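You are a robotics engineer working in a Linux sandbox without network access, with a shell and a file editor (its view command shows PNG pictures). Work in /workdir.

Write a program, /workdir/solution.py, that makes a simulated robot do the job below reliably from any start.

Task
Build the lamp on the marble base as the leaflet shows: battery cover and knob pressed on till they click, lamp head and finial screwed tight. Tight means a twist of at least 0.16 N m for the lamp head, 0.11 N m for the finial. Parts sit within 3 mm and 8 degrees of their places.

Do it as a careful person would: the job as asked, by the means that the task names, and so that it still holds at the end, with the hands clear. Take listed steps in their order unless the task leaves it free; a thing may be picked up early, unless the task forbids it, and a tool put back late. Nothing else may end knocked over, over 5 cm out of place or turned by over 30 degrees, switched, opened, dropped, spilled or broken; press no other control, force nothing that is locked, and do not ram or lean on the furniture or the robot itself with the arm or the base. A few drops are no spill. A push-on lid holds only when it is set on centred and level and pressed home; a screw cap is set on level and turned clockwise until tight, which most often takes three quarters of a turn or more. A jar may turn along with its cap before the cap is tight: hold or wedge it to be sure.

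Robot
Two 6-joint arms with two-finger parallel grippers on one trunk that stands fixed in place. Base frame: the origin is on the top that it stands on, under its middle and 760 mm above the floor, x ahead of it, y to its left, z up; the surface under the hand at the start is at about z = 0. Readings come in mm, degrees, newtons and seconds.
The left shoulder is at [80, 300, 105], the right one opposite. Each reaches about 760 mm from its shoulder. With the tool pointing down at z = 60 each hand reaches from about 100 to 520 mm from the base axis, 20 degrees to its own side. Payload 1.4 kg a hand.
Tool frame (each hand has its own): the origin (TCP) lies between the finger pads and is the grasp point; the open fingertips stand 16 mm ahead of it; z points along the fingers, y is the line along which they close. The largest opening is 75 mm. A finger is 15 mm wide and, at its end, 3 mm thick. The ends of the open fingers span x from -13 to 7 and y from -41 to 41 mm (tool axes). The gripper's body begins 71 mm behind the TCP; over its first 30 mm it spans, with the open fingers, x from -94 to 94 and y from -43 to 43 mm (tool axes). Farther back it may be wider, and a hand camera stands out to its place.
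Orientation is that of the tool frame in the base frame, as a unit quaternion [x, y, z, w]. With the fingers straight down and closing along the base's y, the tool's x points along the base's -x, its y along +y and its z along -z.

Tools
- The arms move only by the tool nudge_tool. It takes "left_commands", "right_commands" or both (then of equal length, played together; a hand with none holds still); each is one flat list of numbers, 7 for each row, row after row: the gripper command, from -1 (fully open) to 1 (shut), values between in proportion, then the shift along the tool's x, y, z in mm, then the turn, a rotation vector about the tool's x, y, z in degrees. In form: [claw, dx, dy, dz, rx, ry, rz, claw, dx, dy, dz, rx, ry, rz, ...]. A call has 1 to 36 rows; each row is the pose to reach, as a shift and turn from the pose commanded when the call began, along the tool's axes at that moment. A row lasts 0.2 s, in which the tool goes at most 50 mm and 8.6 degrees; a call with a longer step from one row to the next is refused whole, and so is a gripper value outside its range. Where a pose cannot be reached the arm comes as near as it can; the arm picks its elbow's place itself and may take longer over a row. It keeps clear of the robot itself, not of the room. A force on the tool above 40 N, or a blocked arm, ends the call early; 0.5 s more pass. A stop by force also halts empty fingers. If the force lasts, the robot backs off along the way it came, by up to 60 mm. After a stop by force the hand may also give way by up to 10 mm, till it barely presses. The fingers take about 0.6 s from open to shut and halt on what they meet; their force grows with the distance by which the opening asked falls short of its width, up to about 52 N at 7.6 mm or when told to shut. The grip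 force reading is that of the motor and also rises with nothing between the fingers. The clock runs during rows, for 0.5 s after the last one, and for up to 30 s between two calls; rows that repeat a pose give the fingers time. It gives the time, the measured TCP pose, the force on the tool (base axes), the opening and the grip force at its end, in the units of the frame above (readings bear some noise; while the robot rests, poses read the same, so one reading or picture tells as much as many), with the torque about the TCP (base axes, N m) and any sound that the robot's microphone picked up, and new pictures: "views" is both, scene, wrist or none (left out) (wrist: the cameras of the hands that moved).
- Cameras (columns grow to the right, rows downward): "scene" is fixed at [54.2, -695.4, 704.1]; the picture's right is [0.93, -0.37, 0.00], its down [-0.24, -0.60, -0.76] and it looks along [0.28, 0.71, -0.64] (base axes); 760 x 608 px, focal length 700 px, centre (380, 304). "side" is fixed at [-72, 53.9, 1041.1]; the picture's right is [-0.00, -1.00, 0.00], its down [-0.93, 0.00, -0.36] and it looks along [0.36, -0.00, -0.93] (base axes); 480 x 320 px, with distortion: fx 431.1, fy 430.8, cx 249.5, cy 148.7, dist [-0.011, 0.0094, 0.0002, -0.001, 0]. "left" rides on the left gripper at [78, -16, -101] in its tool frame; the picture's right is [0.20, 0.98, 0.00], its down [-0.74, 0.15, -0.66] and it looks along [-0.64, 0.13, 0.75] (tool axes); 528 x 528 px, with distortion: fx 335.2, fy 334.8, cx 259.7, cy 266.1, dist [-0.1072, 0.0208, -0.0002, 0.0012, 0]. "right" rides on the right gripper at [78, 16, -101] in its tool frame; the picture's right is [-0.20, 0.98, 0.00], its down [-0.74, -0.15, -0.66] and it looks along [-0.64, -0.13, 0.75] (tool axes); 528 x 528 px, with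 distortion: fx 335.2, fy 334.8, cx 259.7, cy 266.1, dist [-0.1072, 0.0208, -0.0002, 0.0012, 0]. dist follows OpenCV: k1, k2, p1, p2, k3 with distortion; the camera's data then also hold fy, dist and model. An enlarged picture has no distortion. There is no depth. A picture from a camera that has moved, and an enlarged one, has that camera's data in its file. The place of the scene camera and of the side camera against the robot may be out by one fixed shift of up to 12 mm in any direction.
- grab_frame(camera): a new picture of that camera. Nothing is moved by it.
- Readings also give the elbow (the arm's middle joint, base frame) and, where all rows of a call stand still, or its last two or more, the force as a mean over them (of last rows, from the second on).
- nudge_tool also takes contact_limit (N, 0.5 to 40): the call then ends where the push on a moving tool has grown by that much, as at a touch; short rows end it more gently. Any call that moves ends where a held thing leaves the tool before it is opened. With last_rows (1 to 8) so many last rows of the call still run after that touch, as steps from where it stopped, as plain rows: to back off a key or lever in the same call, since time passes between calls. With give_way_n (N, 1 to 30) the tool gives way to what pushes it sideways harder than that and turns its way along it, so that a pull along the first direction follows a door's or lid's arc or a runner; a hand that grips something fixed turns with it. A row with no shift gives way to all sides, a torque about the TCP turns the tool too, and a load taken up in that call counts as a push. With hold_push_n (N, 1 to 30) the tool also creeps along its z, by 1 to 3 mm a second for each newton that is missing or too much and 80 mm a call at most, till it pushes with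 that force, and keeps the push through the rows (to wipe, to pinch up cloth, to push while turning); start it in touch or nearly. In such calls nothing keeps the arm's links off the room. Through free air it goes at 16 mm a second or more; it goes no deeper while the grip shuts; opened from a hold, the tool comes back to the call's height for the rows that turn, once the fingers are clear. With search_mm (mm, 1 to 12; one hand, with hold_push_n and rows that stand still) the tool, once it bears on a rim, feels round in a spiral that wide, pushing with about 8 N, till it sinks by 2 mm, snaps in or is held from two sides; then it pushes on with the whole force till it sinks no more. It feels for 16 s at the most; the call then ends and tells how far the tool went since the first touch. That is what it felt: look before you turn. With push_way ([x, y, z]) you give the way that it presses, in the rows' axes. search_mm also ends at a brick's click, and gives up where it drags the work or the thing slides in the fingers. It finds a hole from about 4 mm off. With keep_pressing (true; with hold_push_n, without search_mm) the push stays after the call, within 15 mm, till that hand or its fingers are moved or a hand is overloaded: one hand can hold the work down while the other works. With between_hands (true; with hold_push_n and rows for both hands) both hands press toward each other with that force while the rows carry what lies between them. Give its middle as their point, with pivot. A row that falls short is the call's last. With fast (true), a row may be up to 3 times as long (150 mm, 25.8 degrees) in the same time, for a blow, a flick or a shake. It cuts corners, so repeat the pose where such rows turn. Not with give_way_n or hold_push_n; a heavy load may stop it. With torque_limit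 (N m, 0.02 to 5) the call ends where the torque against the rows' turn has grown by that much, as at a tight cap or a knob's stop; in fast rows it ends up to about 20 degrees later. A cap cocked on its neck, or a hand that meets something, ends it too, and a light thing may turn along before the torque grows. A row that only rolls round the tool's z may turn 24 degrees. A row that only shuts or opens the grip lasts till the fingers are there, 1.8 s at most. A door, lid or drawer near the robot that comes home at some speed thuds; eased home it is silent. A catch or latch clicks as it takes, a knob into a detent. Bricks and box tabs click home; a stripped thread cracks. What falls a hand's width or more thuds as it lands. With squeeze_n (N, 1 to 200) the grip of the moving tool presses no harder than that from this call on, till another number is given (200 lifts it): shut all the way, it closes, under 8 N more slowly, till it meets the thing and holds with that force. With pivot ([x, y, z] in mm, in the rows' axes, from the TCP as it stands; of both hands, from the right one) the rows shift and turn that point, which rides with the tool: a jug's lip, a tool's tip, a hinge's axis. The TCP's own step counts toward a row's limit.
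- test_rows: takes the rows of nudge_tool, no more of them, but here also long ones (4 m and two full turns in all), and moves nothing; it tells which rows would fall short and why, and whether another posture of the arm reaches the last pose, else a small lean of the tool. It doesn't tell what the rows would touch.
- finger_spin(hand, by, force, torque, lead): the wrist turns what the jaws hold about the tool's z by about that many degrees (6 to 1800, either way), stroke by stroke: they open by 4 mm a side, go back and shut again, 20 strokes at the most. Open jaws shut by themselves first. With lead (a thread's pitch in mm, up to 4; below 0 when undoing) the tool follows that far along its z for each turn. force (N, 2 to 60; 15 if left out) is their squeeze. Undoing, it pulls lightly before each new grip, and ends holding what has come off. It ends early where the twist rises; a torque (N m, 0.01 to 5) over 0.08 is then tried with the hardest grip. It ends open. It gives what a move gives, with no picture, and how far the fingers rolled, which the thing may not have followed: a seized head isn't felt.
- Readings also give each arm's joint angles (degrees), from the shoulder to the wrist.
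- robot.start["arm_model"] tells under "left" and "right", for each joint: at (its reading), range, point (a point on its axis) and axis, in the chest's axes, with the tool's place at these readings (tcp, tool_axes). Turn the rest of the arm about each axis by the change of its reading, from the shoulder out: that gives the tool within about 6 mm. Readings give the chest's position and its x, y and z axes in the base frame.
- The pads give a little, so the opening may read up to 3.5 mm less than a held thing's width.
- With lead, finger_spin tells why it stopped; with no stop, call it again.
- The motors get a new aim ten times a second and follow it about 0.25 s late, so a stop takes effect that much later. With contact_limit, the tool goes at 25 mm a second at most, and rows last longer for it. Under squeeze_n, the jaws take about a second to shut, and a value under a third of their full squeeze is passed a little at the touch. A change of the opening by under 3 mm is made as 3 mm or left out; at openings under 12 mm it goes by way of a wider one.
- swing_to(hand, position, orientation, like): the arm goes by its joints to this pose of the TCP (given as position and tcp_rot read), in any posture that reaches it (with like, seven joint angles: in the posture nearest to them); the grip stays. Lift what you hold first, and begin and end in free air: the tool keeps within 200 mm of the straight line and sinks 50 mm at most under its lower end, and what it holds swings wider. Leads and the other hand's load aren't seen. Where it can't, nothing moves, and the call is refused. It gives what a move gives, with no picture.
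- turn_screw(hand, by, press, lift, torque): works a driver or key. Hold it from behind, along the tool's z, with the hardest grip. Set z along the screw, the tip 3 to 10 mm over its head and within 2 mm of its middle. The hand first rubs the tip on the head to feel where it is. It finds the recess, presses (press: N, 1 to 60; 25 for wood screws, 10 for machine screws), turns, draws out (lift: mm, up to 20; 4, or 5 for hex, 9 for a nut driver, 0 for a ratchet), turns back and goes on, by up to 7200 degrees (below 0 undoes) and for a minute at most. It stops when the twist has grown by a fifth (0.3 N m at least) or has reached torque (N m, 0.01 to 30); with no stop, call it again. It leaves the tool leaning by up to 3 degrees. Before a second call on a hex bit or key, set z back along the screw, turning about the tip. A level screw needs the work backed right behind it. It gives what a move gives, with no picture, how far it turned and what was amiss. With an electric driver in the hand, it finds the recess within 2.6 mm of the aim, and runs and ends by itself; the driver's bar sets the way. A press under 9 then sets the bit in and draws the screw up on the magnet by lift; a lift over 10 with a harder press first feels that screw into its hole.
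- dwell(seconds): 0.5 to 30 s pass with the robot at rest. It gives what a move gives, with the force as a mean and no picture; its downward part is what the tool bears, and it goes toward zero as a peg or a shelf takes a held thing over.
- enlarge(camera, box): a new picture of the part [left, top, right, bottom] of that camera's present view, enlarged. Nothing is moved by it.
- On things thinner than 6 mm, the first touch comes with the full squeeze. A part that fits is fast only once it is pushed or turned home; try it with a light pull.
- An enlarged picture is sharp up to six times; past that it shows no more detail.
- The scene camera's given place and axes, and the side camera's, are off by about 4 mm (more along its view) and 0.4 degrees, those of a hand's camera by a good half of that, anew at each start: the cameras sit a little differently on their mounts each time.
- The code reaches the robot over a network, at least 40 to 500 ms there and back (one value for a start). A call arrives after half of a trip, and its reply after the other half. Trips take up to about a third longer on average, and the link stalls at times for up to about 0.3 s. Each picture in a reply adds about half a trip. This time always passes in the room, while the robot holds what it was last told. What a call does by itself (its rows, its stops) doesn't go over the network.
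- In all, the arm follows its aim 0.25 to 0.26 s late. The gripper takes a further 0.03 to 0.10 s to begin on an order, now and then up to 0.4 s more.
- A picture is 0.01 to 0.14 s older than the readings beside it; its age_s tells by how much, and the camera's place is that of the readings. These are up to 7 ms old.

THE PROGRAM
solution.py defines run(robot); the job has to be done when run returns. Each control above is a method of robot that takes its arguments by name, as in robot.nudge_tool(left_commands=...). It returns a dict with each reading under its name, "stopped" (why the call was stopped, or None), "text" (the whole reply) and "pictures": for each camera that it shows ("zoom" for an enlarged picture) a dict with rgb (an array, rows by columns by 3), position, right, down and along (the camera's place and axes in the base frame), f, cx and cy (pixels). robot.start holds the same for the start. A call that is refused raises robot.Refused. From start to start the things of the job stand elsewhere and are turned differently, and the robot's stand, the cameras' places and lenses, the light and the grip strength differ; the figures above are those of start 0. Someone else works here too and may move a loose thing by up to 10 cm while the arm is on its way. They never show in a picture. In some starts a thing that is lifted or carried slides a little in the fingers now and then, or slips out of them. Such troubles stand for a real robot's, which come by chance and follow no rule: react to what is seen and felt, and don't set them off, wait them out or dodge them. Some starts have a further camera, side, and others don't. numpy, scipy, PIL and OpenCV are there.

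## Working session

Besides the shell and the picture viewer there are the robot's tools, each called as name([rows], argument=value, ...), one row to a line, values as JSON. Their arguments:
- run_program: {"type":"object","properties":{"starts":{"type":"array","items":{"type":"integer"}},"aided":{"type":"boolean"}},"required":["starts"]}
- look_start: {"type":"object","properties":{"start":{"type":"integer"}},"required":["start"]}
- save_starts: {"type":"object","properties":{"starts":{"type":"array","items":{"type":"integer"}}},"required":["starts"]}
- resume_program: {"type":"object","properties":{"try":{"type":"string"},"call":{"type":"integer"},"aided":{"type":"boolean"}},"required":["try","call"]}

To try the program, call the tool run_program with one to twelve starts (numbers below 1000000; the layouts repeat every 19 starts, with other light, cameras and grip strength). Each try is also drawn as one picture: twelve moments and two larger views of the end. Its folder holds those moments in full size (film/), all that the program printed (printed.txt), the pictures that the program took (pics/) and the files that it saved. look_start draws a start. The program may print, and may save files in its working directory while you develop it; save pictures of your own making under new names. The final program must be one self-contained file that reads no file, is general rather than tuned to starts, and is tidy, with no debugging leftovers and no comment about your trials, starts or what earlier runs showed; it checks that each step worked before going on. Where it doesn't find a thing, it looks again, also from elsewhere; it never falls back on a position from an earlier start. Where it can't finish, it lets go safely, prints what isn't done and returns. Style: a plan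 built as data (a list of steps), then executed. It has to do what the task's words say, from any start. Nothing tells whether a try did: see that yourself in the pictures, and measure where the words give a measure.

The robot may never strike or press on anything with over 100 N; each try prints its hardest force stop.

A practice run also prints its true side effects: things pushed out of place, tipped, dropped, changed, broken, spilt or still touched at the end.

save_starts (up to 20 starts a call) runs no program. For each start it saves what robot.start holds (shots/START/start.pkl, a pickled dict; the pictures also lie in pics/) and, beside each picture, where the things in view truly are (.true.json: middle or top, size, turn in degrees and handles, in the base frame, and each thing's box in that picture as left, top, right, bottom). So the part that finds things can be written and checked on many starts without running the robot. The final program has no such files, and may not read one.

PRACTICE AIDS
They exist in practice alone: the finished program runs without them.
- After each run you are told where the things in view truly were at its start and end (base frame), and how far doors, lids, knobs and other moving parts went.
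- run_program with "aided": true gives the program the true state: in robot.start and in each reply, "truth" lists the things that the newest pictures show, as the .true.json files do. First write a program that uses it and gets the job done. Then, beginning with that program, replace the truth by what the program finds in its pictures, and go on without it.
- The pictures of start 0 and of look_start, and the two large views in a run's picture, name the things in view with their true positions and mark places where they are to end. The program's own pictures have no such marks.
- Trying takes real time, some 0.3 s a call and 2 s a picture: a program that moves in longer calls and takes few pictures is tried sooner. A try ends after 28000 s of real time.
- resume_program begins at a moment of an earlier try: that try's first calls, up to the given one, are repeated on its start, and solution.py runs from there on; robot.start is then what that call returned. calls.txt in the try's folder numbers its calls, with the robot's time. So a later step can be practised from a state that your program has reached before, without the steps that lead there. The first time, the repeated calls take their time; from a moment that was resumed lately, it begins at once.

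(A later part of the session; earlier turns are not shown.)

```bash
cd /workdir/dev && wc src/* && cat build.py
```

```text
Calibration priors fixed (stand pitch -1 etc.): dev/cal/K.pkl = (errors, things) for layout K; good to 0.5mm, scale +0.4%.
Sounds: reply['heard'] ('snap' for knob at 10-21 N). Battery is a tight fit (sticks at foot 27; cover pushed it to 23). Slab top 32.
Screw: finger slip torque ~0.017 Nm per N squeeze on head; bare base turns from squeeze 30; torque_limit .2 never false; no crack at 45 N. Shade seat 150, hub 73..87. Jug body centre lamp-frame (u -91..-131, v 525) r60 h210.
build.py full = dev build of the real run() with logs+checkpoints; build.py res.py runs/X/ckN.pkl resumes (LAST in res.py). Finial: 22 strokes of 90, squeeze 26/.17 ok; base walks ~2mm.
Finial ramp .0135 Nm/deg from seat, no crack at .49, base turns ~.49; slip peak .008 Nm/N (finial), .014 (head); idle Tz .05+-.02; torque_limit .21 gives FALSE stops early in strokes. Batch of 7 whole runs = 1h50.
   109    445   3761 src/00_head.py
   104    639   5618 src/10_solids.py
    98    573   4682 src/20_chain.py
    37    210   1555 src/25_hand.py
    80    423   3905 src/30_view.py
   165   1233   9714 src/35_fit.py
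    69    407   3543 src/40_calib.py
   231   1457  12717 src/45_arm.py
    28    242   1748 src/50_models.py
   103    805   5748 src/52_parts.py
   156   1095   8568 src/55_rig.py
   114    794   6613 src/58_finder.py
   201   1265  11474 src/60_survey.py
   158   1061   8377 src/70_hands.py
   435   2702  23690 src/80_lamp.py
  2088  13351 111713 total
import glob,sys,re,base64,zlib,pickle
"""python3 dev/build.py [final | exp.py [checkpoint.pkl]]; without a checkpoint the 19 stored surveys are embedded"""
src=''.join(open(f).read() for f in sorted(glob.glob('/workdir/dev/src/*.py')))
arg=sys.argv[1] if len(sys.argv)>1 else ''
if arg=='final':
    src=''.join(l for l in src.splitlines(True) if not l.rstrip().endswith('# DEV'))
elif arg=='full':
    src+='\n\n'+open('/workdir/dev/harness.py').read()
elif arg:
    src+='\n\n'+open('/workdir/dev/harness.py').read()+open('/workdir/dev/'+arg).read()
    if len(sys.argv)>2:raw=open(sys.argv[2],'rb').read();c=pickle.loads(zlib.decompress(raw));print('calls',c['calls'],'step',c['step'])
    else:
        L=[];ld=lambda f:pickle.load(open(f,'rb'))
        for k in range(19):
            st=ld('/workdir/runs/'+('009' if k in(0,2,13) else '010' if k<10 else '011')+f'_start{k}/start.pkl');T=ld(f'/workdir/dev/cal/found{k}.pkl')
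            T.setdefault('lampshade',dict(ld('/workdir/dev/cal/parts.pkl')[k])['lampshade'])
            L.append(dict(key=st['left_position']+st['right_position'],errors=ld(f'/workdir/dev/cal/{k}.pkl')[0],things=T,step=0,layout=k))
        raw=zlib.compress(pickle.dumps(L))
    src+='\nCK = pickle.loads(zlib.decompress(base64.b64decode(%r)))\n'%base64.b64encode(raw).decode()
compile(src,'solution.py','exec');open('/workdir/solution.py','w').write(src);print(len(src.splitlines()),'lines')
```

```bash
cd /workdir/dev && cat src/80_lamp*
```

```text
# ---------------------------------------------------------------- building the lamp

STATIONS = [(-140, 0), (-165, 30), (-165, -30), (-110, 50), (-110, -50), (-200, 0)]
APPROACH, GAP = 18.0, 5.0
EASY = -25.0
ATTEMPTS = 6
PITCH, FIRST_TURN, PROOF_TURN, MOST_STROKES = 1.25, 35.0, 30.0, 70
# Twists in N m: the noise of a reading, what tells a seated part from a running one, and what would turn the base.
TWIST_NOISE, SEATED_TWIST, MOST_TWIST = 0.04, 0.08, 0.45


@dataclass
class Step:
    """A part, its seat in the frame of the base, and how it gets there."""
    name: str
    seat: tuple
    guide: str          # the thing that it goes onto or into
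    gates: tuple        # the heights of its foot at which it has to be lined up with the guide
    finish: str = "rest"
    mouth: float = 0.0  # the height, over its foot, of the hole that the guide enters
    tight: float = 0.0  # the twist, in N m, that a screwed part must bear
    squeeze: float = 0.0    # the grip, in N, under which the fingers slip on it at a twist safely over that

    def is_entered(self, height):
        """Whether the part, with its foot at this height, is on its guide; a thread lets it hardly sink at first."""
        return height < self.gates[-1] + (1.3 if self.finish == "screw" else -1.2)


class Builder:
    def __init__(self, rig, survey):
        self.rig, self.survey, self.things, self.hands = rig, survey, rig.things, Hands(rig)
        self.built, self.eyes, self.last_seen = ["base"], [], None

    def seat(self, step, yaw=0.0, height=None):
        return self.things["base"][1] @ standing([*step.seat[:2], step.seat[2] if height is None else height], yaw)

    def best_way(self, step, frame, known):
        """The worth of the best way to take a part from a pose straight to its seat, the hold, and its turn there."""
        def worth(hold, yaw):
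            gate = self.seat(step, yaw, step.gates[-1])
            key = hold.arm.side, *(gate @ hold.grip)[:3].round(2).ravel()
            if key not in known:
                heights = step.gates[0] - step.gates[-1] + APPROACH, -8
                known[key] = self.hands.worth(step.name, hold, gate, heights, EASE)
            return known[key]

        def whole(hold, yaw):
            twist = 0.5 * worth(hold, yaw - 45) if step.finish == "screw" else 0
            return hold.worth + worth(hold, yaw) + twist, hold, yaw

        yaws = np.arange(0, 360, PARTS[step.name].period or 15)
        ways = itertools.starmap(whole, itertools.product(self.hands.holds(step.name, frame), yaws))
        return max(ways, key=lambda way: way[0], default=(-np.inf, None, 0))

    def best_relay(self, step, known):
        """The worth of the best way by a free place on the table, the hold, and the poses to let go and to rest in."""
        part, frame = PARTS[step.name], self.things[step.name][1]
        holds, lying = self.hands.holds(step.name, frame), lean_of(frame) > 40
        lean = np.degrees(np.arctan2(frame[2, 1], frame[2, 2]))
        manners = [(0, np.copysign(rest, lean)) for rest in (12, 24, 33)] + [(lean, lean)] if lying else [(0, 0)]
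        best = -np.inf, None, None, None
        for place in floor_under(self.things, apply(self.things["base"][1], np.c_[STATIONS, np.zeros(len(STATIONS))])):
            @functools.cache
            def onward(yaw, lean):
                there = part.resting(place, yaw, lean)
                handiness = len(self.hands.holds(step.name, there)) - 120 if lean else -np.inf
                return max(self.best_way(step, there, known)[0], handiness)

            for (rest, release), yaw in itertools.product(manners, range(0, 360, 30 if lying or part.period else 360)):
                settled = part.resting(place, yaw, rest)
                if clearance([(part.solid, settled)], [thing for name, thing in self.things.items() if name != step.name]) < 12:
                    continue
                for hold in sorted(holds, key=lambda hold: -hold.worth)[:16 if lying else 4]:
                    for spin in range(0, 360, 360 if lying or part.period else 30):
                        let_go = part.resting(place, yaw + spin, release)
                        worth = hold.worth + self.hands.worth(step.name, hold, let_go) - ((release - rest) / 12) ** 2
                        if worth / 2 > best[0] and (worth := worth / 2 + onward(yaw, rest)) > best[0]:
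                            best = worth, hold, let_go, settled
            if best[0] > EASY - 5:
                break
        return best

    def fetch(self, step):
        """Takes a part so that it can go to its seat, if need be after setting it down elsewhere first."""
        known = {}
        for relays in range(3):
            worth, hold, yaw = self.best_way(step, self.things[step.name][1], known)
            relay = self.best_relay(step, known) if worth < (-np.inf, EASY)[relays == 0] or worth == -np.inf else (-np.inf,)
            log('  way', worth, hold and (hold.arm.side, round(180 - lean_of(hold.grip)), round(hold.worth, 1)), 'relay', relay[0])  # DEV
            if max(worth, relay[0]) == -np.inf:
                break
            hold = relay[1] if relay[0] > worth else hold
            self.hands.take(step.name, hold)
            if relay[0] <= worth:
                return hold, yaw
            self.hands.set_down(step.name, *relay[1:])
        raise Trouble(f"no grip takes the {step.name} to its seat")

    def lamp(self):
        return [self.things[name] for name in self.built]

    def watch(self, arm, step, goal):
        """Chooses two postures, this arm's own if it will do, from which the part and its guide show from two sides."""
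        watcher, solid, lamp = arm.partner, PARTS[step.name].solid, self.lamp()
        guide, mouth = self.things[step.guide], apply(goal, step.mouth * UP)

        def shows(view):
            shown = (Outline(view, solid, goal, lamp),
                     Outline(view, *guide, lamp + [(solid, goal)],
                             lambda points: np.linalg.norm(apply(guide[1], points) - mouth, axis=1) < 45))
            return np.sqrt(np.prod([edges.lengths @ edges.normals[:, 0] ** 2 for edges in shown]))

        def merit(view):
            across = abs(np.cross(unit((mouth - first.eye) * [1, 1, 0]), unit((mouth - view.eye) * [1, 1, 0]))[2])
            return across * shows(view) * (0.02 + view.inside(view.project(mouth), 70))

        first, self.eyes = self.rig.foresee(arm, arm.q), [(arm, None)]
        for _ in range(2 if step.mouth else 1):
            self.eyes.append((watcher, self.rig.vantage(watcher, mouth, merit, *((90, (-125, 125)) if step.mouth else ()))))
            first = self.rig.foresee(*self.eyes[-1])
            log('    watch', self.eyes[-1][1], first.eye - mouth, 'shows', shows(first))  # DEV

    def sight(self, step, frame, spreads, span, axes=np.eye(3)):
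        """A part's pose against the lamp, near where it is thought to be, and how well the pictures show it and the lamp."""
        solid, views = PARTS[step.name].solid, []
        self.eyes.reverse()
        for arm, q in self.eyes:
            if q is not None:
                self.rig.go(arm, q)
            views.append(self.rig.look_closely(arm, apply(frame, ((step.mouth + solid.height) / 2 - 18) * UP), max(135, 2.2 * solid.radius)))
        seen = relate(views, solid, frame, spreads, self.lamp(), apply(frame, step.mouth * UP), span, axes)
        sure = [support([view], solid, seen, 0.4, self.lamp()) for view in views]
        log('    sight', (seen - frame)[:3, 3], turn_of(seen @ inverse(frame)), 'support', np.round(sure, 2), 'off', (inverse(self.seat(step, 0, 0)) @ seen)[:3, 3], 'lean', round(lean_of(seen), 1), [v.number for v in views]); [show(view, [(solid, seen), *self.lamp()]) for view in views]  # DEV
        log('    lamp seen', round(max(support(views, *thing, 0.5, self.lamp() + [(solid, seen)]) for thing in self.lamp()), 2))  # DEV
        return seen, max(sure), max(support(views, *thing, 0.5, self.lamp() + [(solid, seen)]) for thing in self.lamp())

    def measure(self, arm, step):
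        """Measures the held part against the lamp."""
        solid, held = arm.load
        seen, sure, lamp_seen = self.sight(step, arm.tool() @ held, [2, 2, 2, 1, 3, 1], 8, arm.tool()[:3, :3])
        if lamp_seen < BARELY_SEEN:
            raise LampMoved("the lamp is not where it was")
        if sure < BARELY_SEEN:
            raise Trouble(f"the {step.name} is not in the fingers as it should be")
        arm.load = solid, inverse(arm.tool()) @ seen
        return seen

    def aim(self, step, yaw, height):
        """The part's pose at a height on the axis of its guide."""
        goal, guide = self.seat(step, yaw, height), self.things[step.guide][1]
        if step.guide != "base":
            goal[:2, 3] = (guide[:3, 3] + (height - guide[2, 3]) * guide[:3, 2])[:2]
        return goal

    def bring(self, arm, step, goal, sideways=0.45, height=1.6, tries=8):
        """Settles the held part on a pose."""
        held, heading = arm.load[1], 0.8 if PARTS[step.name].period == 180 else 3.0
        return arm.settle(goal @ inverse(held), apply(held, step.mouth * UP), (sideways, height, 1.3, heading), tries)

    def enter(self, hold, step, yaw):
        """Lines the held part up over its guide and lowers it a little way onto it."""
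        arm, above = hold.arm, self.aim(step, yaw, step.gates[0] + APPROACH)
        gate, over = (self.aim(step, yaw, step.gates[-1] + gap) for gap in (0, GAP))
        self.rig.reach(arm, above @ inverse(arm.load[1]))
        if step.mouth:
            arm.glide(shifted(gate, APPROACH * UP) @ inverse(arm.load[1]), 15)
        self.watch(arm, step, over)
        self.measure(arm, step)
        for _ in range(3):
            arm.glide(over @ inverse(arm.load[1]), 15)
            for _ in range(3):
                self.bring(arm, step, over)
                if np.linalg.norm(apply(inverse(over) @ self.measure(arm, step), step.mouth * UP)[:2]) < 1.0:
                    break
            self.bring(arm, step, over)
            self.bring(arm, step, gate, 0.7, 1.5, 4)
            self.bring(arm, step, shifted(gate, -5 * UP), 1.5, 2.0, 2)
            if self.is_on(step, self.measure(arm, step)):
                return
        raise Trouble(f"the {step.name} does not go on")

    def lower(self, arm, step, yaw):
        """Lowers the part till it is seated or the palm comes near the rod."""
        goal = self.aim(step, yaw, step.seat[2]) @ inverse(arm.load[1])
        while clearance([(PALM, goal), (CAMERA, goal)], self.things.values()) < 4 and goal[2, 3] < arm.tool()[2, 3]:
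            goal = shifted(goal, 2 * UP)
        arm.glide(goal, 12, free=False)
        log('    lowered', (inverse(self.seat(step)) @ arm.tool() @ arm.load[1])[:3, 3], 'wanted', (inverse(self.seat(step)) @ goal @ arm.load[1])[:3, 3])  # DEV

    def press(self, arm, step, yaw):
        """Pushes the held part down, harder and harder, till it clicks or, if it has no catch, till it is seated."""
        arm.set_opening(0, squeeze_n=45)
        for force in (14, 24, 34, 42):
            q = arm.chain.solve(self.aim(step, yaw, step.seat[2]) @ inverse(arm.load[1]), arm.q)
            if q is None:
                break
            arm.send([q + arm.pushing(q, -share * force * UP) for share in (0.3, 0.6, 0.85, 1, 1, 1, 0.6, 0.2, 0)])
            log('    press', force, arm.sounds)  # DEV
            if "snap" in arm.sounds or step.finish == "push" and self.height(step, self.measure(arm, step)) < 1.2:
                return
        raise Trouble(f"the {step.name} does not go home")

    def height(self, step, frame):
        """How far a part is over its seat."""
        return (frame - self.seat(step))[2, 3]

    def best_sweep(self, step):
        """The hold with which a hand can circle farthest round a part on the lamp, at its start, and how far."""
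        part, frame, sweeps = PARTS[step.name], self.things[step.name][1], []
        for arm, tilt in itertools.product(self.rig.arms.values(), part.tilts):
            facing, run = heading_of(apply(inverse(frame), arm.chain.points[0])) + 180, 0
            for heading in facing + np.arange(-70, 71, 5):
                hold = Hold(arm, part.grip(heading, tilt), part.width)
                run = run + 5 if self.hands.worth(step.name, hold, frame, (2, -8)) > -12 else 0
                sweeps.append((run - 15, hold))
        sweep, hold = max(sweeps, key=lambda each: each[0])
        if sweep < 25:
            raise Trouble(f"no hand has room to turn the {step.name}")
        hold.grip = standing((0, 0, 0), -5) @ hold.grip
        return hold, sweep

    def is_fast(self, arm):
        """Tries with a light pull whether the held part is fixed."""
        before = arm.tool()
        arm.glide(shifted(before, 4.5 * UP), 10, free=False)
        log('    PULL', (arm.tool() - before)[:3, 3])  # DEV
        return (arm.tool() - before)[2, 3] < 2.8

    def twist(self, arm, pivot, angle, limit):
        """Circles clockwise round a pivot, and gives the twist read at the end, or infinity if it passed the limit."""
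        try:
            arm.circle(arm.tool(), pivot, -angle, push=0.7, free=False, torque_limit=limit)
        except Stopped as stop:
            if "torque" not in str(stop):
                raise
            return np.inf
        return arm.reply[f"{arm.side}_torque"][2]

    def idle_twist(self, arm, pivot, angle):
        """The twist that friction in the joints shows after a stroke with open fingers."""
        readings = [self.twist(arm, pivot, angle, 5)]
        readings += [self.rig.robot.dwell(seconds=0.5)[f"{arm.side}_torque"][2] for _ in range(4)]
        return np.mean(readings)

    def screw(self, step):
        """Turns a part that is started on its thread, stroke by stroke, till it has twice borne more than it must.

        Long strokes end at the first resistance; short ones, in which the fingers may slip, then tighten the part."""
        hold, sweep = self.best_sweep(step)
        arm, tool, pivot = hold.arm, self.things[step.name][1] @ hold.grip, self.things[step.name][1][:3, 3]
        last, hold.grip = (standing((0, 0, 0), -angle) @ hold.grip for angle in (sweep, sweep / 2))
        self.hands.straddle(step.name, hold, tool, turned(tool, -sweep * UP, pivot))
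        frame = self.things[step.name][1]
        pivot, floor = frame[:3, 3], frame[2, 3] - max(self.height(step, frame), 0)
        idle = self.idle_twist(arm, pivot, sweep / 2)
        squeeze, resists, proofs = step.squeeze, False, 0
        log('    screw', arm.side, sweep, pivot - self.seat(step)[:3, 3], 'idle', round(idle, 3))  # DEV
        for _ in range(MOST_STROKES):
            angle = min(sweep, PROOF_TURN) if resists else sweep
            tool = standing(pivot, heading_of(frame[:3, 0]) + angle) @ last
            back = turn_of(tool @ inverse(arm.tool()))[2]
            arm.circle(turned(tool, -back * UP, pivot), pivot, back)
            arm.settle(tool, PAD, (1.5, 1.5, 1.5, 4), 3)
            self.hands.close(step.name, hold, squeeze)
            before = arm.tool()
            felt = self.twist(arm, pivot, angle, MOST_TWIST if resists else step.tight + SEATED_TWIST) - idle
            change = arm.tool() @ inverse(before)
            log('    STROKE', _, angle, round(squeeze), 'felt', round(felt, 2), 'turned', turn_of(change), 'drift', apply(change, pivot) - pivot, 'F', arm.reply[arm.side + '_wrist_force'], arm.reply[arm.side + '_grip_force'], arm.opening, arm.sounds)  # DEV
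            arm.set_opening(hold.width + PLAY)
            if turn_of(change)[2] < -40:
                drift = (apply(change, pivot) - pivot)[:2]
                pivot[:2] += np.clip(0.5 * np.linalg.solve(np.eye(2) - change[:2, :2], drift), -1, 1)
            pivot[2] = max(floor, pivot[2] + PITCH * turn_of(change)[2] / 360)
            if resists and felt > step.tight + TWIST_NOISE:
                proofs += 1
            elif resists and felt > SEATED_TWIST:
                squeeze = min(1.12 * squeeze, 48)
            resists = felt > SEATED_TWIST
            if proofs == 2:
                self.hands.back_off(arm)
                return
        raise Trouble(f"the {step.name} does not get tight")

    def is_near(self, step, frame):
        return np.linalg.norm((frame - self.seat(step))[:2, 3]) < 15

    def is_on(self, step, frame):
        """Whether a part at this pose is on its guide."""
        x, y, z = apply(inverse(self.seat(step, 0, 0)), frame[:3, 3])
        return np.hypot(x, y) < 8 and step.is_entered(z)

    def find_on_lamp(self, step, frame):
        """Looks for a part on its guide, first from where the hands are and then from better places."""
        part, seat = PARTS[step.name], self.seat(step, heading_of((inverse(self.seat(step)) @ frame)[:3, 0]))
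        for anew, guess in ((False, seat), (True, seat), (True, frame)):
            if anew:
                for arm in self.rig.arms.values():
                    self.rig.go(arm, self.rig.vantage(arm, apply(guess, part.solid.middle), lambda view: Outline(
                        view, part.solid, guess, self.lamp()).lengths.sum(), stay=False))
            self.eyes = [(arm, None) for arm in self.rig.arms.values()]
            with contextlib.suppress(Trouble):
                seen, sure, _ = self.sight(step, guess, [1, 1, 3, 1.5, 1.5, 5 * (part.period > 0)], 9)
                if sure > WELL_SEEN and self.is_on(step, seen):
                    self.things[step.name] = part.solid, seen
                    return True
        return False

    def check(self, step):
        """Makes sure that a part is on its seat."""
        if not self.find_on_lamp(step, self.things[step.name][1]):
            raise Trouble(f"the {step.name} is not on the lamp")
        miss = inverse(self.seat(step)) @ self.things[step.name][1]
        log('    CHECK', step.name, miss[:3, 3], round(lean_of(miss), 1))  # DEV
        if np.linalg.norm(miss[:3, 3]) > 2.8 or lean_of(miss) > 6:
            raise Trouble(f"the {step.name} is {np.linalg.norm(miss[:3, 3]):.1f} mm off its seat")

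    def attempt(self, step):
        """Brings a part from where it is, which may be part of the way onto its guide, to its seat."""
        frame = self.things[step.name][1]
        if not self.is_on(step, frame):
            hold, yaw = self.fetch(step)
            hold.arm.sounds = ""
            self.enter(hold, step, yaw)
            self.seat_held(hold, step, yaw)
        elif step.finish != "screw":
            hold = max(self.hands.holds(step.name, frame), key=lambda hold: hold.worth, default=None)
            if hold is None:
                raise Trouble(f"no grip reaches the {step.name} on the lamp")
            self.hands.grasp(step.name, hold)
            self.watch(hold.arm, step, frame)
            self.seat_held(hold, step, heading_of((inverse(self.seat(step)) @ frame)[:3, 0]))
        if step.finish == "screw":
            self.screw(step)
        self.check(step)

    def seat_held(self, hold, step, yaw):
        """Seats a held part that is on its guide, or starts it on its thread, and lets go."""
        arm = hold.arm
        if step.finish == "screw":
            frame = arm.tool() @ arm.load[1]
            self.rig.go(arm.partner, arm.partner.rest)
            arm.circle(arm.tool(), frame[:3, 3], -FIRST_TURN, push=1.5, free=False)
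            if not self.is_fast(arm):
                raise Trouble(f"the thread of the {step.name} has not caught")
            frame = self.aim(step, yaw, step.gates[-1] - 0.5)
        else:
            self.lower(arm, step, yaw)
            if step.finish != "rest":
                self.press(arm, step, yaw)
            frame = arm.tool() @ arm.load[1]
        self.hands.let_go(step.name, hold, frame)

    def free_hands(self, step):
        """Leaves a held part on its guide or puts it back, and draws both hands clear of things."""
        if hold := self.hands.hold:
            hold.arm.set_opening(0)
            frame = hold.arm.tool() @ hold.arm.load[1]
            if hold.arm.opening < 3 or self.is_on(step, frame) and (step.finish != "screw" or self.is_fast(hold.arm)):
                self.hands.let_go(step.name, hold, frame)
            else:
                if self.is_near(step, frame):
                    hold.arm.glide(shifted(hold.arm.tool(), max(step.gates[0] + APPROACH - frame[2, 3], 5) * UP), 15)
                self.hands.set_down(step.name, hold, hold.origin, hold.origin)
        for arm in self.rig.arms.values():
            if self.rig.gap(arm, arm.q) < 8:
                arm.set_opening(max(arm.asked_opening, arm.opening + EASE * (arm.asked_opening == 0)))
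                self.hands.back_off(arm)

    def recover(self, step, trouble):
        """Frees the hands and finds the part again, on the lamp or on the table."""
        self.free_hands(step)
        if isinstance(trouble, LampMoved):
            move = self.survey.seek_base()
            self.things.update({name: (solid, move @ frame) for name, (solid, frame) in zip(self.built, self.lamp())})
        frame = self.last_seen = self.things[step.name][1] if step.name in self.things else self.last_seen
        if not (self.is_near(step, frame) and self.find_on_lamp(step, frame)):
            self.survey.seek([step.name], frame[:3, 3])

    def do(self, step):
        setback = None
        for _ in range(ATTEMPTS):
            try:
                if setback:
                    self.recover(step, setback)
                self.attempt(step)
                self.built.append(step.name)
                return
            except Trouble as trouble:
                print(f"{step.name}: {trouble}")
                setback = trouble
                log('TROUBLE', trouble, traceback.format_exc().splitlines()[-5:-1:2])  # DEV
        with contextlib.suppress(Trouble):
            self.free_hands(step)
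        raise Trouble(f"the {step.name} could not be fitted")


STUD_TOP = 244.0
PLAN = [
    Step("battery pack", (*WELL, 20), "base", (SLAB_TOP,), "push"),
    Step("dimmer knob", (*STEM, 32), "base", (40.5,), "click"),
    Step("battery cover", (*WELL, 32), "base", (42,), "click"),
    Step("column foot", (0, 0, 32), "base", (ROD_TOP,)),
    Step("clear block", (0, 0, 44), "base", (ROD_TOP,)),
    Step("first ring", (0, 0, 70), "base", (ROD_TOP,)),
    Step("amber block", (0, 0, 80), "base", (ROD_TOP,)),
    Step("second ring", (0, 0, 104), "base", (ROD_TOP,)),
    Step("green block", (0, 0, 114), "base", (ROD_TOP,)),
    Step("third ring", (0, 0, 134), "base", (ROD_TOP,)),
    Step("red bead", (0, 0, 144), "base", (ROD_TOP,)),
    Step("lamp head", (0, 0, 162), "base", (ROD_TOP,), "screw", tight=0.21, squeeze=19),
    Step("diffuser tube", (0, 0, 178), "lamp head", (STUD_TOP, 183)),
    Step("lampshade", (0, 0, 150.5), "lamp head", (STUD_TOP, 171.5), mouth=73),
    Step("finial", (0, 0, 237.3), "lamp head", (STUD_TOP,), "screw", tight=0.17, squeeze=26),
]


def run(robot):
    robot = Spy(robot, robot.start, 0); pickle.dump(robot.start, open('start.pkl', 'wb'))  # DEV
    rig = Rig(robot)
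    builder = Builder(rig, Survey(rig))
    try:
        builder.survey.run()
        for step in PLAN:
            builder.layout = -1; snapshot(builder, PLAN.index(step)); log('STEP', step.name)  # DEV
            builder.do(step)
        print("The lamp is built.")
    except Trouble as trouble:
        log(traceback.format_exc())  # DEV
        print(f"Giving up: {trouble}. Not fitted: {', '.join(step.name for step in PLAN if step.name not in builder.built)}.")
    try:
        rig.rest()
    except Trouble as trouble:
        print(f"The hands stay where they are: {trouble}.")
```

```bash
cd /workdir/dev && cat src/60_survey* src/70_hands*
```

```text
# ---------------------------------------------------------------- the survey

# Poses of the left hand (the right one's are their mirror images) that are above anything in the middle of the table:
# place, heading, tilt and roll.
FIRST_LOOKS = [((270, 220, 220), -35, 25, 0), ((310, 250, 235), -50, 40, 15), ((330, 210, 250), -70, 45, 0),
               ((250, 250, 265), -30, 55, -20), ((280, 130, 240), -40, 30, -25), ((230, 150, 230), -12, 38, 15)]


class Survey:
    """Calibrates the arms against what their cameras see, and finds the base and the trays."""

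    def __init__(self, rig):
        self.rig, self.views = rig, []
        self.chains = [arm.chain for arm in rig.arms.values()]
        self.errors = np.zeros(2 * len(ERROR_SPREADS))

    def raise_hands(self):
        for arm in self.rig.arms.values():
            arm.glide(turned(shifted(arm.tool(), [-15, 0, 55]), [0, -14, 0], arm.tool()[:3, 3]))
            arm.follow([arm.rest])
            arm.swing(arm.rest - [0, 2, 0, 0, 0, 0])

    def first_looks(self):
        for side, sign in SIDES.items():
            arm = self.rig.arms[side]
            for place, heading, tilt, roll in FIRST_LOOKS:
                axes = hand_axes(sign * heading, tilt) @ turn([0, 0, sign * roll])
                arm.follow([arm.chain.solve(pose(np.multiply(place, [1, sign, 1]), axes))])
                self.views.append(self.rig.look(arm))
            arm.follow([arm.rest])

    def match_features(self):
        """Calibrates on the features that the views share, and returns those with their places."""
        rows = track_features(self.views)

        def misses(values):
            set_errors(self.chains, self.views, values)
            return ray_misses(self.views, rows)[0].ravel()

        self.errors = refine(misses, np.tile(ERROR_SPREADS, 2), [30, 15, 8, 4, 2, 1, 1], self.errors, 0.1)
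        miss, points = ray_misses(self.views, rows)
        good = np.linalg.norm(miss, axis=1) < 2
        good &= np.bincount(rows[:, 1].astype(int), good)[rows[:, 1].astype(int)] >= 3
        log('features', len(rows), good.sum(), np.median(np.linalg.norm(miss, axis=1)), '\n', self.errors.reshape(2, -1))  # DEV
        return rows[good], points[good]

    def find_base(self, points):
        """Finds the base by its veins, which are thick with features, and then by its edges."""
        low = points[np.abs(points[:, 2] - SLAB_TOP) < 16]
        if len(low) < 20:
            raise Trouble("the marble base is not in sight")
        around = np.linalg.norm(low[:, None, :2] - low[:, :2], axis=2) < 80
        veins = low[around[around.sum(1).argmax()]]
        middle = np.r_[np.percentile(veins[:, :2], [5, 95], axis=0).mean(0), np.median(veins[:, 2]) - SLAB_TOP]
        found = [search(self.views, BASE, standing(middle + [x, y, 0], yaw), [12, 12, 0, 0, 0, 5], 4)
                 for x in (0, 20) for y in (-15, 15) for yaw in (-8, 0, 8)]
        frame = max(found, key=lambda frame: support(self.views, BASE, frame, 4))
        frame = search(self.views, BASE, frame, [6, 6, 4, 0, 0, 3], 2)
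        log('base', middle, len(veins), frame[:3, 3], turn_of(frame), support(self.views, BASE, frame, 2))  # DEV
        self.rig.things["base"] = BASE, frame

    def find_trays(self):
        base = self.rig.things["base"][1]
        for side, (x, y) in TRAY_BESIDE_BASE.items():
            found = [search(self.views, TRAY, base @ pose([x + dx, y + dy, 0]), [15, 15, 0, 0, 0, 3], 5)
                     for dx in (-25, 0, 25) for dy in (-12, 12)]
            frame = max(found, key=lambda frame: support(self.views, TRAY, frame, 5))
            frame = search(self.views, TRAY, frame, [8, 8, 0, 0, 0, 2], 1.5)
            log('tray', side, frame[:3, 3], turn_of(frame), (inverse(base) @ frame)[:3, 3], support(self.views, TRAY, frame, 2))  # DEV
            self.rig.things[f"{side} tray"] = TRAY, frame

    def level(self, rows, reaches):
        """Calibrates on the features and on the edges of the base and the trays, which stand level on the table."""
        names = [name for name in ("base", "left tray", "right tray") if name in self.rig.things]
        for reach in reaches:
            solids, frames = zip(*(self.rig.things[name] for name in names))
            edges = [[each.seek(reach) for each in outlines(self.views, *thing)] for thing in zip(solids, frames)]
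            starts = [standing([*frame[:2, 3], 0], heading_of(frame[:3, 0])) for frame in frames]

            def misses(values):
                set_errors(self.chains, self.views, values[:len(self.errors)])
                result = [ray_misses(self.views, rows)[0].ravel()]
                for k, (x, y, yaw) in enumerate(values[len(self.errors):].reshape(-1, 3)):
                    self.rig.things[names[k]] = solids[k], moved(starts[k], np.array([x, y, 0, 0, 0, yaw]))
                    result += [each.misses(self.rig.things[names[k]][1]) for each in edges[k]]
                return np.concatenate(result)

            worth = 0.1 * np.concatenate([np.ones(3 * len(rows))] + [0.2 * each.strength for own in edges for each in own])
            values = refine(misses, np.r_[np.tile(ERROR_SPREADS, 2), np.tile([20, 20, 3], len(names))],
                            [2 * reach, reach, reach / 3], np.r_[self.errors, np.zeros(3 * len(names))], worth)
            self.errors = self.rig.errors = values[:len(self.errors)]
        m = misses(values); log('level', np.median(np.abs(m[:3 * len(rows)])), np.median(np.abs(m[3 * len(rows):][worth[3 * len(rows):] > .01])), [(self.rig.things[n][1][:2, 3], heading_of(self.rig.things[n][1][:3, 0])) for n in names], '\n', self.errors.reshape(2, -1))  # DEV

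    def fence(self):
        things = self.rig.things
        things["behind base"] = BEHIND_BASE, things["base"][1]
        for side in SIDES:
            things[f"past {side} tray"] = PAST_TRAY[side], things[f"{side} tray"][1]

    def ground(self, side):
        """Points all over a tray and the table beside it."""
        grid = np.array([[x, y, 12.0] for x in range(-210, 211, 21) for y in range(-180, 181, 20)])
        return apply(self.rig.things[f"{side} tray"][1], grid)

    def look_over(self, arm, points, count, earlier=()):
        """Takes views that, from different sides, show the points that earlier views show least."""
        foot, blinds = arm.chain.points[0], [self.rig.things[name] for name in ("base", f"{arm.side} foot")]

        choices = []
        for _ in range(3000):
            bearing, radius, z, tilt, askew, roll = self.rig.random.uniform([-85, 170, 125, -5, -75, -12], [85, 460, 250, 30, 75, 12])
            tool = pose(foot * [1, 1, 0] + radius * way(bearing) + z * UP, hand_axes(bearing + askew, tilt) @ turn([0, 0, roll]))
            if (q := self.rig.posture(arm, tool)) is not None:
                choices.append((q, self.rig.foresee(arm, q).merits(points, blinds)))
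                if len(choices) == 150:
                    break
        covered, chosen = sum((view.merits(points, blinds) for view in earlier), np.zeros(len(points))), []
        for _ in range(min(count, len(choices))):
            q, seen = choices.pop(int(np.argmax([seen @ 0.35 ** covered for _, seen in choices])))
            covered += seen
            chosen.append(q)
        log('cover', arm.side, np.percentile(covered, [2, 10, 25, 50]))  # DEV
        views = []
        while chosen:
            with contextlib.suppress(Trouble):
                self.rig.go(arm, chosen.pop(int(np.argmin([np.linalg.norm((q - arm.q) * JOINT_LEVERS) for q in chosen]))))
                views.append(self.rig.look(arm))
        return views

    def look_rolled(self, arm, rolls):
        """Takes a view of the base with the hand on its side, which tells the camera's errors from those of the wrist."""
        top = apply(self.rig.things["base"][1], oblong(110, 150, SLAB_TOP))
        self.rig.go(arm, self.rig.vantage(arm, top.mean(0), lambda view: view.merits(top).sum(), rolls=rolls, stay=False))
        self.views.append(self.rig.look(arm))

    @contextlib.contextmanager
    def keeping_out(self, solid, frame):
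        """Keeps the hands, for a while, out of room in which things may stand unseen."""
        self.rig.things["unseen"] = solid, frame
        try:
            yield
        finally:
            del self.rig.things["unseen"]

    def seek_base(self):
        """Finds the base anew, around where it was, and gives the move that it has made."""
        old, views = self.rig.things["base"][1], []
        for arm in self.rig.arms.values():
            self.rig.rest()
            with self.keeping_out(UNSEEN_LAMP, old):
                views += self.look_over(arm, apply(old, np.vstack([circle(radius, SLAB_TOP, 16) for radius in (40, 90, 140)])), 3, views)
        found = [search(views, BASE, old @ standing([x, y, 0], yaw), [14, 14, 0, 0, 0, 6], 4)
                 for x, y in itertools.product(range(-100, 101, 25), repeat=2) for yaw in (-12, 0, 12)]
        frame = search(views, BASE, max(found, key=lambda frame: support(views, BASE, frame, 3)), [6, 6, 0, 0, 0, 3], 1.5)
        frame = fit(views, BASE, frame, [2, 2, 0, 0, 0, 1], [2, 1.5, 1])
        log('  base again', (frame - old)[:3, 3], turn_of(frame @ inverse(old)), support(views, BASE, frame, 1.0))  # DEV
        if support(views, BASE, frame, 1.0) < WELL_SEEN:
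            raise LampMoved("the marble base is not in sight")
        return frame @ inverse(old)

    def seek(self, names, place):
        """Finds parts anew: around the place where they were, and failing that all over the table."""
        things, views = self.rig.things, []
        for name in names:
            things.pop(name, None)
        arms = sorted((arm for arm in self.rig.arms.values() if not arm.load),
                      key=lambda arm: np.linalg.norm(arm.chain.points[0] - place))
        near = floor_under(things, np.vstack([circle(radius, 0, 16, place) for radius in (15, 35, 60, 90, 120)])) + 12 * UP
        middle = apply(things["base"][1], [[x, y, 12] for x in range(-260, 121, 20) for y in range(-120, 121, 20)])
        rounds = [(arm, near, 3) for arm in arms] + [(arm, np.vstack([self.ground(arm.side), middle]), 9) for arm in arms]
        for arm, points, count in rounds:
            self.rig.rest()
            with self.keeping_out(UNSEEN_PARTS, pose(points.mean(0) * [1, 1, 0])):
                views += self.look_over(arm, points, count, views)
            names = Finder(things, views).find(names, toppled=True)
            if not names:
                return
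        raise Trouble(f"not found: {', '.join(names)}")

    def run(self):
        things = self.rig.things
        self.raise_hands()
        self.first_looks()
        rows, points = self.match_features()
        self.find_base(points)
        self.level(rows, [4, 2.5])
        self.find_trays()
        self.fence()
        for side, arm in self.rig.arms.items():
            with self.keeping_out(UNSEEN_PARTS, things[f"{side} tray"][1]):
                self.views += self.look_over(arm, self.ground(side), 9, self.views)
                for rolls in ((-115, -70), (70, 115)):
                    with contextlib.suppress(Trouble):
                        self.look_rolled(arm, rolls)
                self.rig.go(arm, arm.rest)
        rows = self.match_features()[0]
        self.level(rows, [3, 2, 1.5])
        if missing := Finder(things, self.views).find(PARTS):
            self.seek(missing, things["left tray"][1][:3, 3])


# ---------------------------------------------------------------- taking and setting down

HOVER = 40.0
PLAY, EASE = 13.0, 7.0
SQUEEZE = 18.0
# The kinds of grip, the best first: the fingers' play, whether it is raised over a rim, whether it is awkward, its cost.
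GRIP_KINDS = [(PLAY, False, False, 0), (EASE, False, False, 4), (PLAY, True, False, 7), (EASE, True, False, 11),
              (EASE, False, True, 20), (EASE, True, True, 27)]


@dataclass
class Hold:
    """A way to hold a part: the arm, the tool's pose in the part's frame, and the part's width there."""
    arm: Arm
    grip: np.ndarray
    width: float
    play: float = PLAY          # how much wider the fingers open for it
    worth: float = 0.0
    origin: np.ndarray = None   # the pose that the part was taken from

    def is_filled(self):
        return -4.5 < self.arm.opening - self.width < 2.5


class Hands:
    """Takes parts up, measures how they sit in the fingers, and sets them down."""

    def __init__(self, rig):
        self.rig, self.things, self.hold = rig, rig.things, None

    def others(self, *without):
        """What may hide a thing from a camera."""
        return [thing for name, thing in self.things.items() if name not in without and (name in PARTS or name == "base")]

    def worth(self, name, hold, frame, heights=(0, HOVER), play=PLAY):
        """How well a hold suits a part at these heights over a pose; minus infinity if it does not."""
        total = 0.0
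        for height in heights:
            total += self.rig.comfort(hold.arm, shifted(frame @ hold.grip, height * UP), hold.width + play, [name])
            if total == -np.inf:
                break
        return total / len(heights)

    def holds(self, name, frame):
        """The ways in which a part at that pose can be taken from above; where room is short, also cramped ones."""
        found = []
        for play, *kind, extra in GRIP_KINDS:
            for arm, (grip, width, cost) in itertools.product(self.rig.arms.values(), PARTS[name].grips(frame, *kind)):
                hold = Hold(arm, grip, width, play)
                hold.worth = self.worth(name, hold, frame, play=play) - 0.7 * cost - extra
                if hold.worth > -np.inf:
                    hold.worth -= 12 * self.masked(arm, name, frame, shifted(frame @ grip, HOVER * UP))
                    found.append(hold)
            if len(found) > 3:
                break
        return found

    def masked(self, arm, name, frame, tool):
        """The share of a part that other things hide from the camera of a hand at that pose."""
        points, eye = apply(frame, PARTS[name].solid.probes[::7]), (tool @ self.rig.lenses[arm.side].on_tool)[:3, 3]
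        hidden = np.zeros(len(points), bool)
        for solid, place in self.others(name):
            if np.linalg.norm((place[:3, 3] - (eye + frame[:3, 3]) / 2)[:2]) < 75 + solid.radius:
                hidden |= solid.hides(apply(inverse(place), points), apply(inverse(place), eye), -0.5)
        return hidden.mean()

    def locate(self, arm, name, span):
        """Measures a part's pose, near where it is thought to be, in a close view."""
        part, frame, others = PARTS[name], self.things[name][1], self.others(name)
        if self.masked(arm, name, frame, arm.tool()) > 0.6:
            return frame
        view = self.rig.look_closely(arm, apply(frame, part.solid.middle), 2 * part.solid.bound + 2 * span + 10)
        yaw = float(part.period > 0 or lean_of(frame) > 20)
        start = search([view], part.solid, frame, [span, span, 0, 0, 0, 0], 0.7, others, view.pose[:3, :3])
        seen = fit([view], part.solid, frame, [2, 2, 1.5, 0, 0, 4 * yaw], [1.5, 1, 0.6], others, start)
        sure = support([view], part.solid, seen, 0.4, others)
        log('    locate', name, (seen - frame)[:3, 3], turn_of(seen @ inverse(frame)), 'support', round(sure, 2), round(self.rival(view, name, seen), 2)); show(view, [(part.solid, seen)])  # DEV
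        if sure < WELL_SEEN or span > 3 and sure < self.rival(view, name, seen) - 0.05:
            raise Trouble(f"the {name} is not where it was")
        self.things[name] = part.solid, seen
        return seen

    def rival(self, view, name, frame):
        """How well the view shows the part at best if it is a good deal nearer or farther than at this pose."""
        solid, others, best = PARTS[name].solid, self.others(name), 0.0
        axes = turn(heading_of(frame[:3, 3] - view.eye) * UP)
        for far in (-45, -22, 22, 45, 70):
            guess = shifted(frame, far * axes[:, 0])
            if len(Outline(view, solid, guess, others)) > 0.5 * len(Outline(view, solid, frame, others)):
                guess = search([view], solid, guess, [11, 8, 2, 0, 0, 0], 1.0, others, axes)
                best = max(best, support([view], solid, search([view], solid, guess, [1, 1, 1, 0, 0, 0], 0.4, others), 0.4, others))
        return best

    def close(self, name, hold, squeeze=SQUEEZE):
        hold.arm.set_opening(0, squeeze_n=squeeze)
        if not hold.is_filled():
            raise Trouble(f"the fingers missed the {name}")

    def straddle(self, name, hold, *later):
        """Brings the open fingers to both sides of a part."""
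        hold.arm.asked_opening = min(hold.width + hold.play, WIDEST)
        tool = self.things[name][1] @ hold.grip
        self.rig.reach(hold.arm, shifted(tool, HOVER * UP), tool, *later)
        hold.arm.glide(shifted(self.locate(hold.arm, name, 7) @ hold.grip, 1.5 * UP))
        if hold.arm.settle(self.locate(hold.arm, name, 2) @ hold.grip, PAD, (1.3, 1.2, 1.5, 2)) > 3:
            raise Trouble(f"the fingers do not get to the {name}")

    def grasp(self, name, hold):
        self.straddle(name, hold)
        self.close(name, hold)
        solid, hold.origin = self.things.pop(name)
        hold.arm.load, hold.arm.weight, self.hold = (solid, inverse(hold.arm.tool()) @ hold.origin), 0.0, hold

    def take(self, name, hold):
        self.grasp(name, hold)
        hold.arm.weight = PARTS[name].weight
        hold.arm.glide(shifted(hold.arm.tool(), HOVER * UP))
        self.inspect(hold.arm, name)

    def inspect(self, arm, name):
        """Measures how the part sits in the fingers."""
        solid, held = arm.load
        frame, axes = arm.tool() @ held, arm.tool()[:3, :3]
        view = self.rig.look_closely(arm, apply(frame, solid.middle), 2 * solid.bound + 14)
        start = search([view], solid, frame, [4, 3, 4, 0, 0, 0], 0.7, axes=axes)
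        seen = fit([view], solid, frame, [2, 1.5, 2, 1, 5, 1], [1.5, 1, 0.6], (), start, axes)
        sure = support([view], solid, seen, 0.4)
        log('    inspect', name, (seen - frame)[:3, 3] @ axes, turn_of(seen @ inverse(frame)) @ axes, 'held y', apply(inverse(arm.tool()) @ seen, solid.middle)[1].round(2), 'support', round(sure, 2)); show(view, [(solid, seen)])  # DEV
        if sure < WELL_SEEN:
            raise Trouble(f"the {name} is not in the fingers as it should be")
        arm.load = solid, inverse(arm.tool()) @ seen

    def set_down(self, name, hold, frame, settled):
        """Puts the held part on the table at a pose, from which it comes to rest in another."""
        arm, tool = hold.arm, frame @ inverse(hold.arm.load[1])
        self.rig.reach(arm, shifted(tool, 0.8 * HOVER * UP), tool)
        arm.glide(shifted(tool, 2 * UP))
        arm.settle(tool, PAD, (4, 1.2, 2.5, 4), 3)
        self.let_go(name, hold, settled, hold.play)

    def let_go(self, name, hold, frame, play=EASE):
        self.things[name] = PARTS[name].solid, frame
        log('    weight', name, round(hold.arm.weight, 2))  # DEV
        hold.arm.load, hold.arm.weight, self.hold = None, 0.0, None
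        hold.arm.set_opening(hold.width + play)
        self.back_off(hold.arm)

    def back_off(self, arm):
        """Draws the hand up and back, in the plane of its fingers, to where it has the most room."""
        tool = arm.tool()
        back = unit(np.cross(UP, tool[:3, 1]))
        ways = [arm.line(shifted(tool, rise * UP + draw * back)) for rise, draw in ((45, 0), (42, 25), (32, 42), (20, 50), (8, 55))]
        gaps = [([self.rig.gap(arm, q) for q in way], way) for way in ways if way]
        if not gaps:
            raise Trouble(f"the {arm.side} hand cannot back off")
        arm.follow(max(gaps, key=lambda each: each[0][-1] + 20 * min(*each[0], 1))[1], 25)
```

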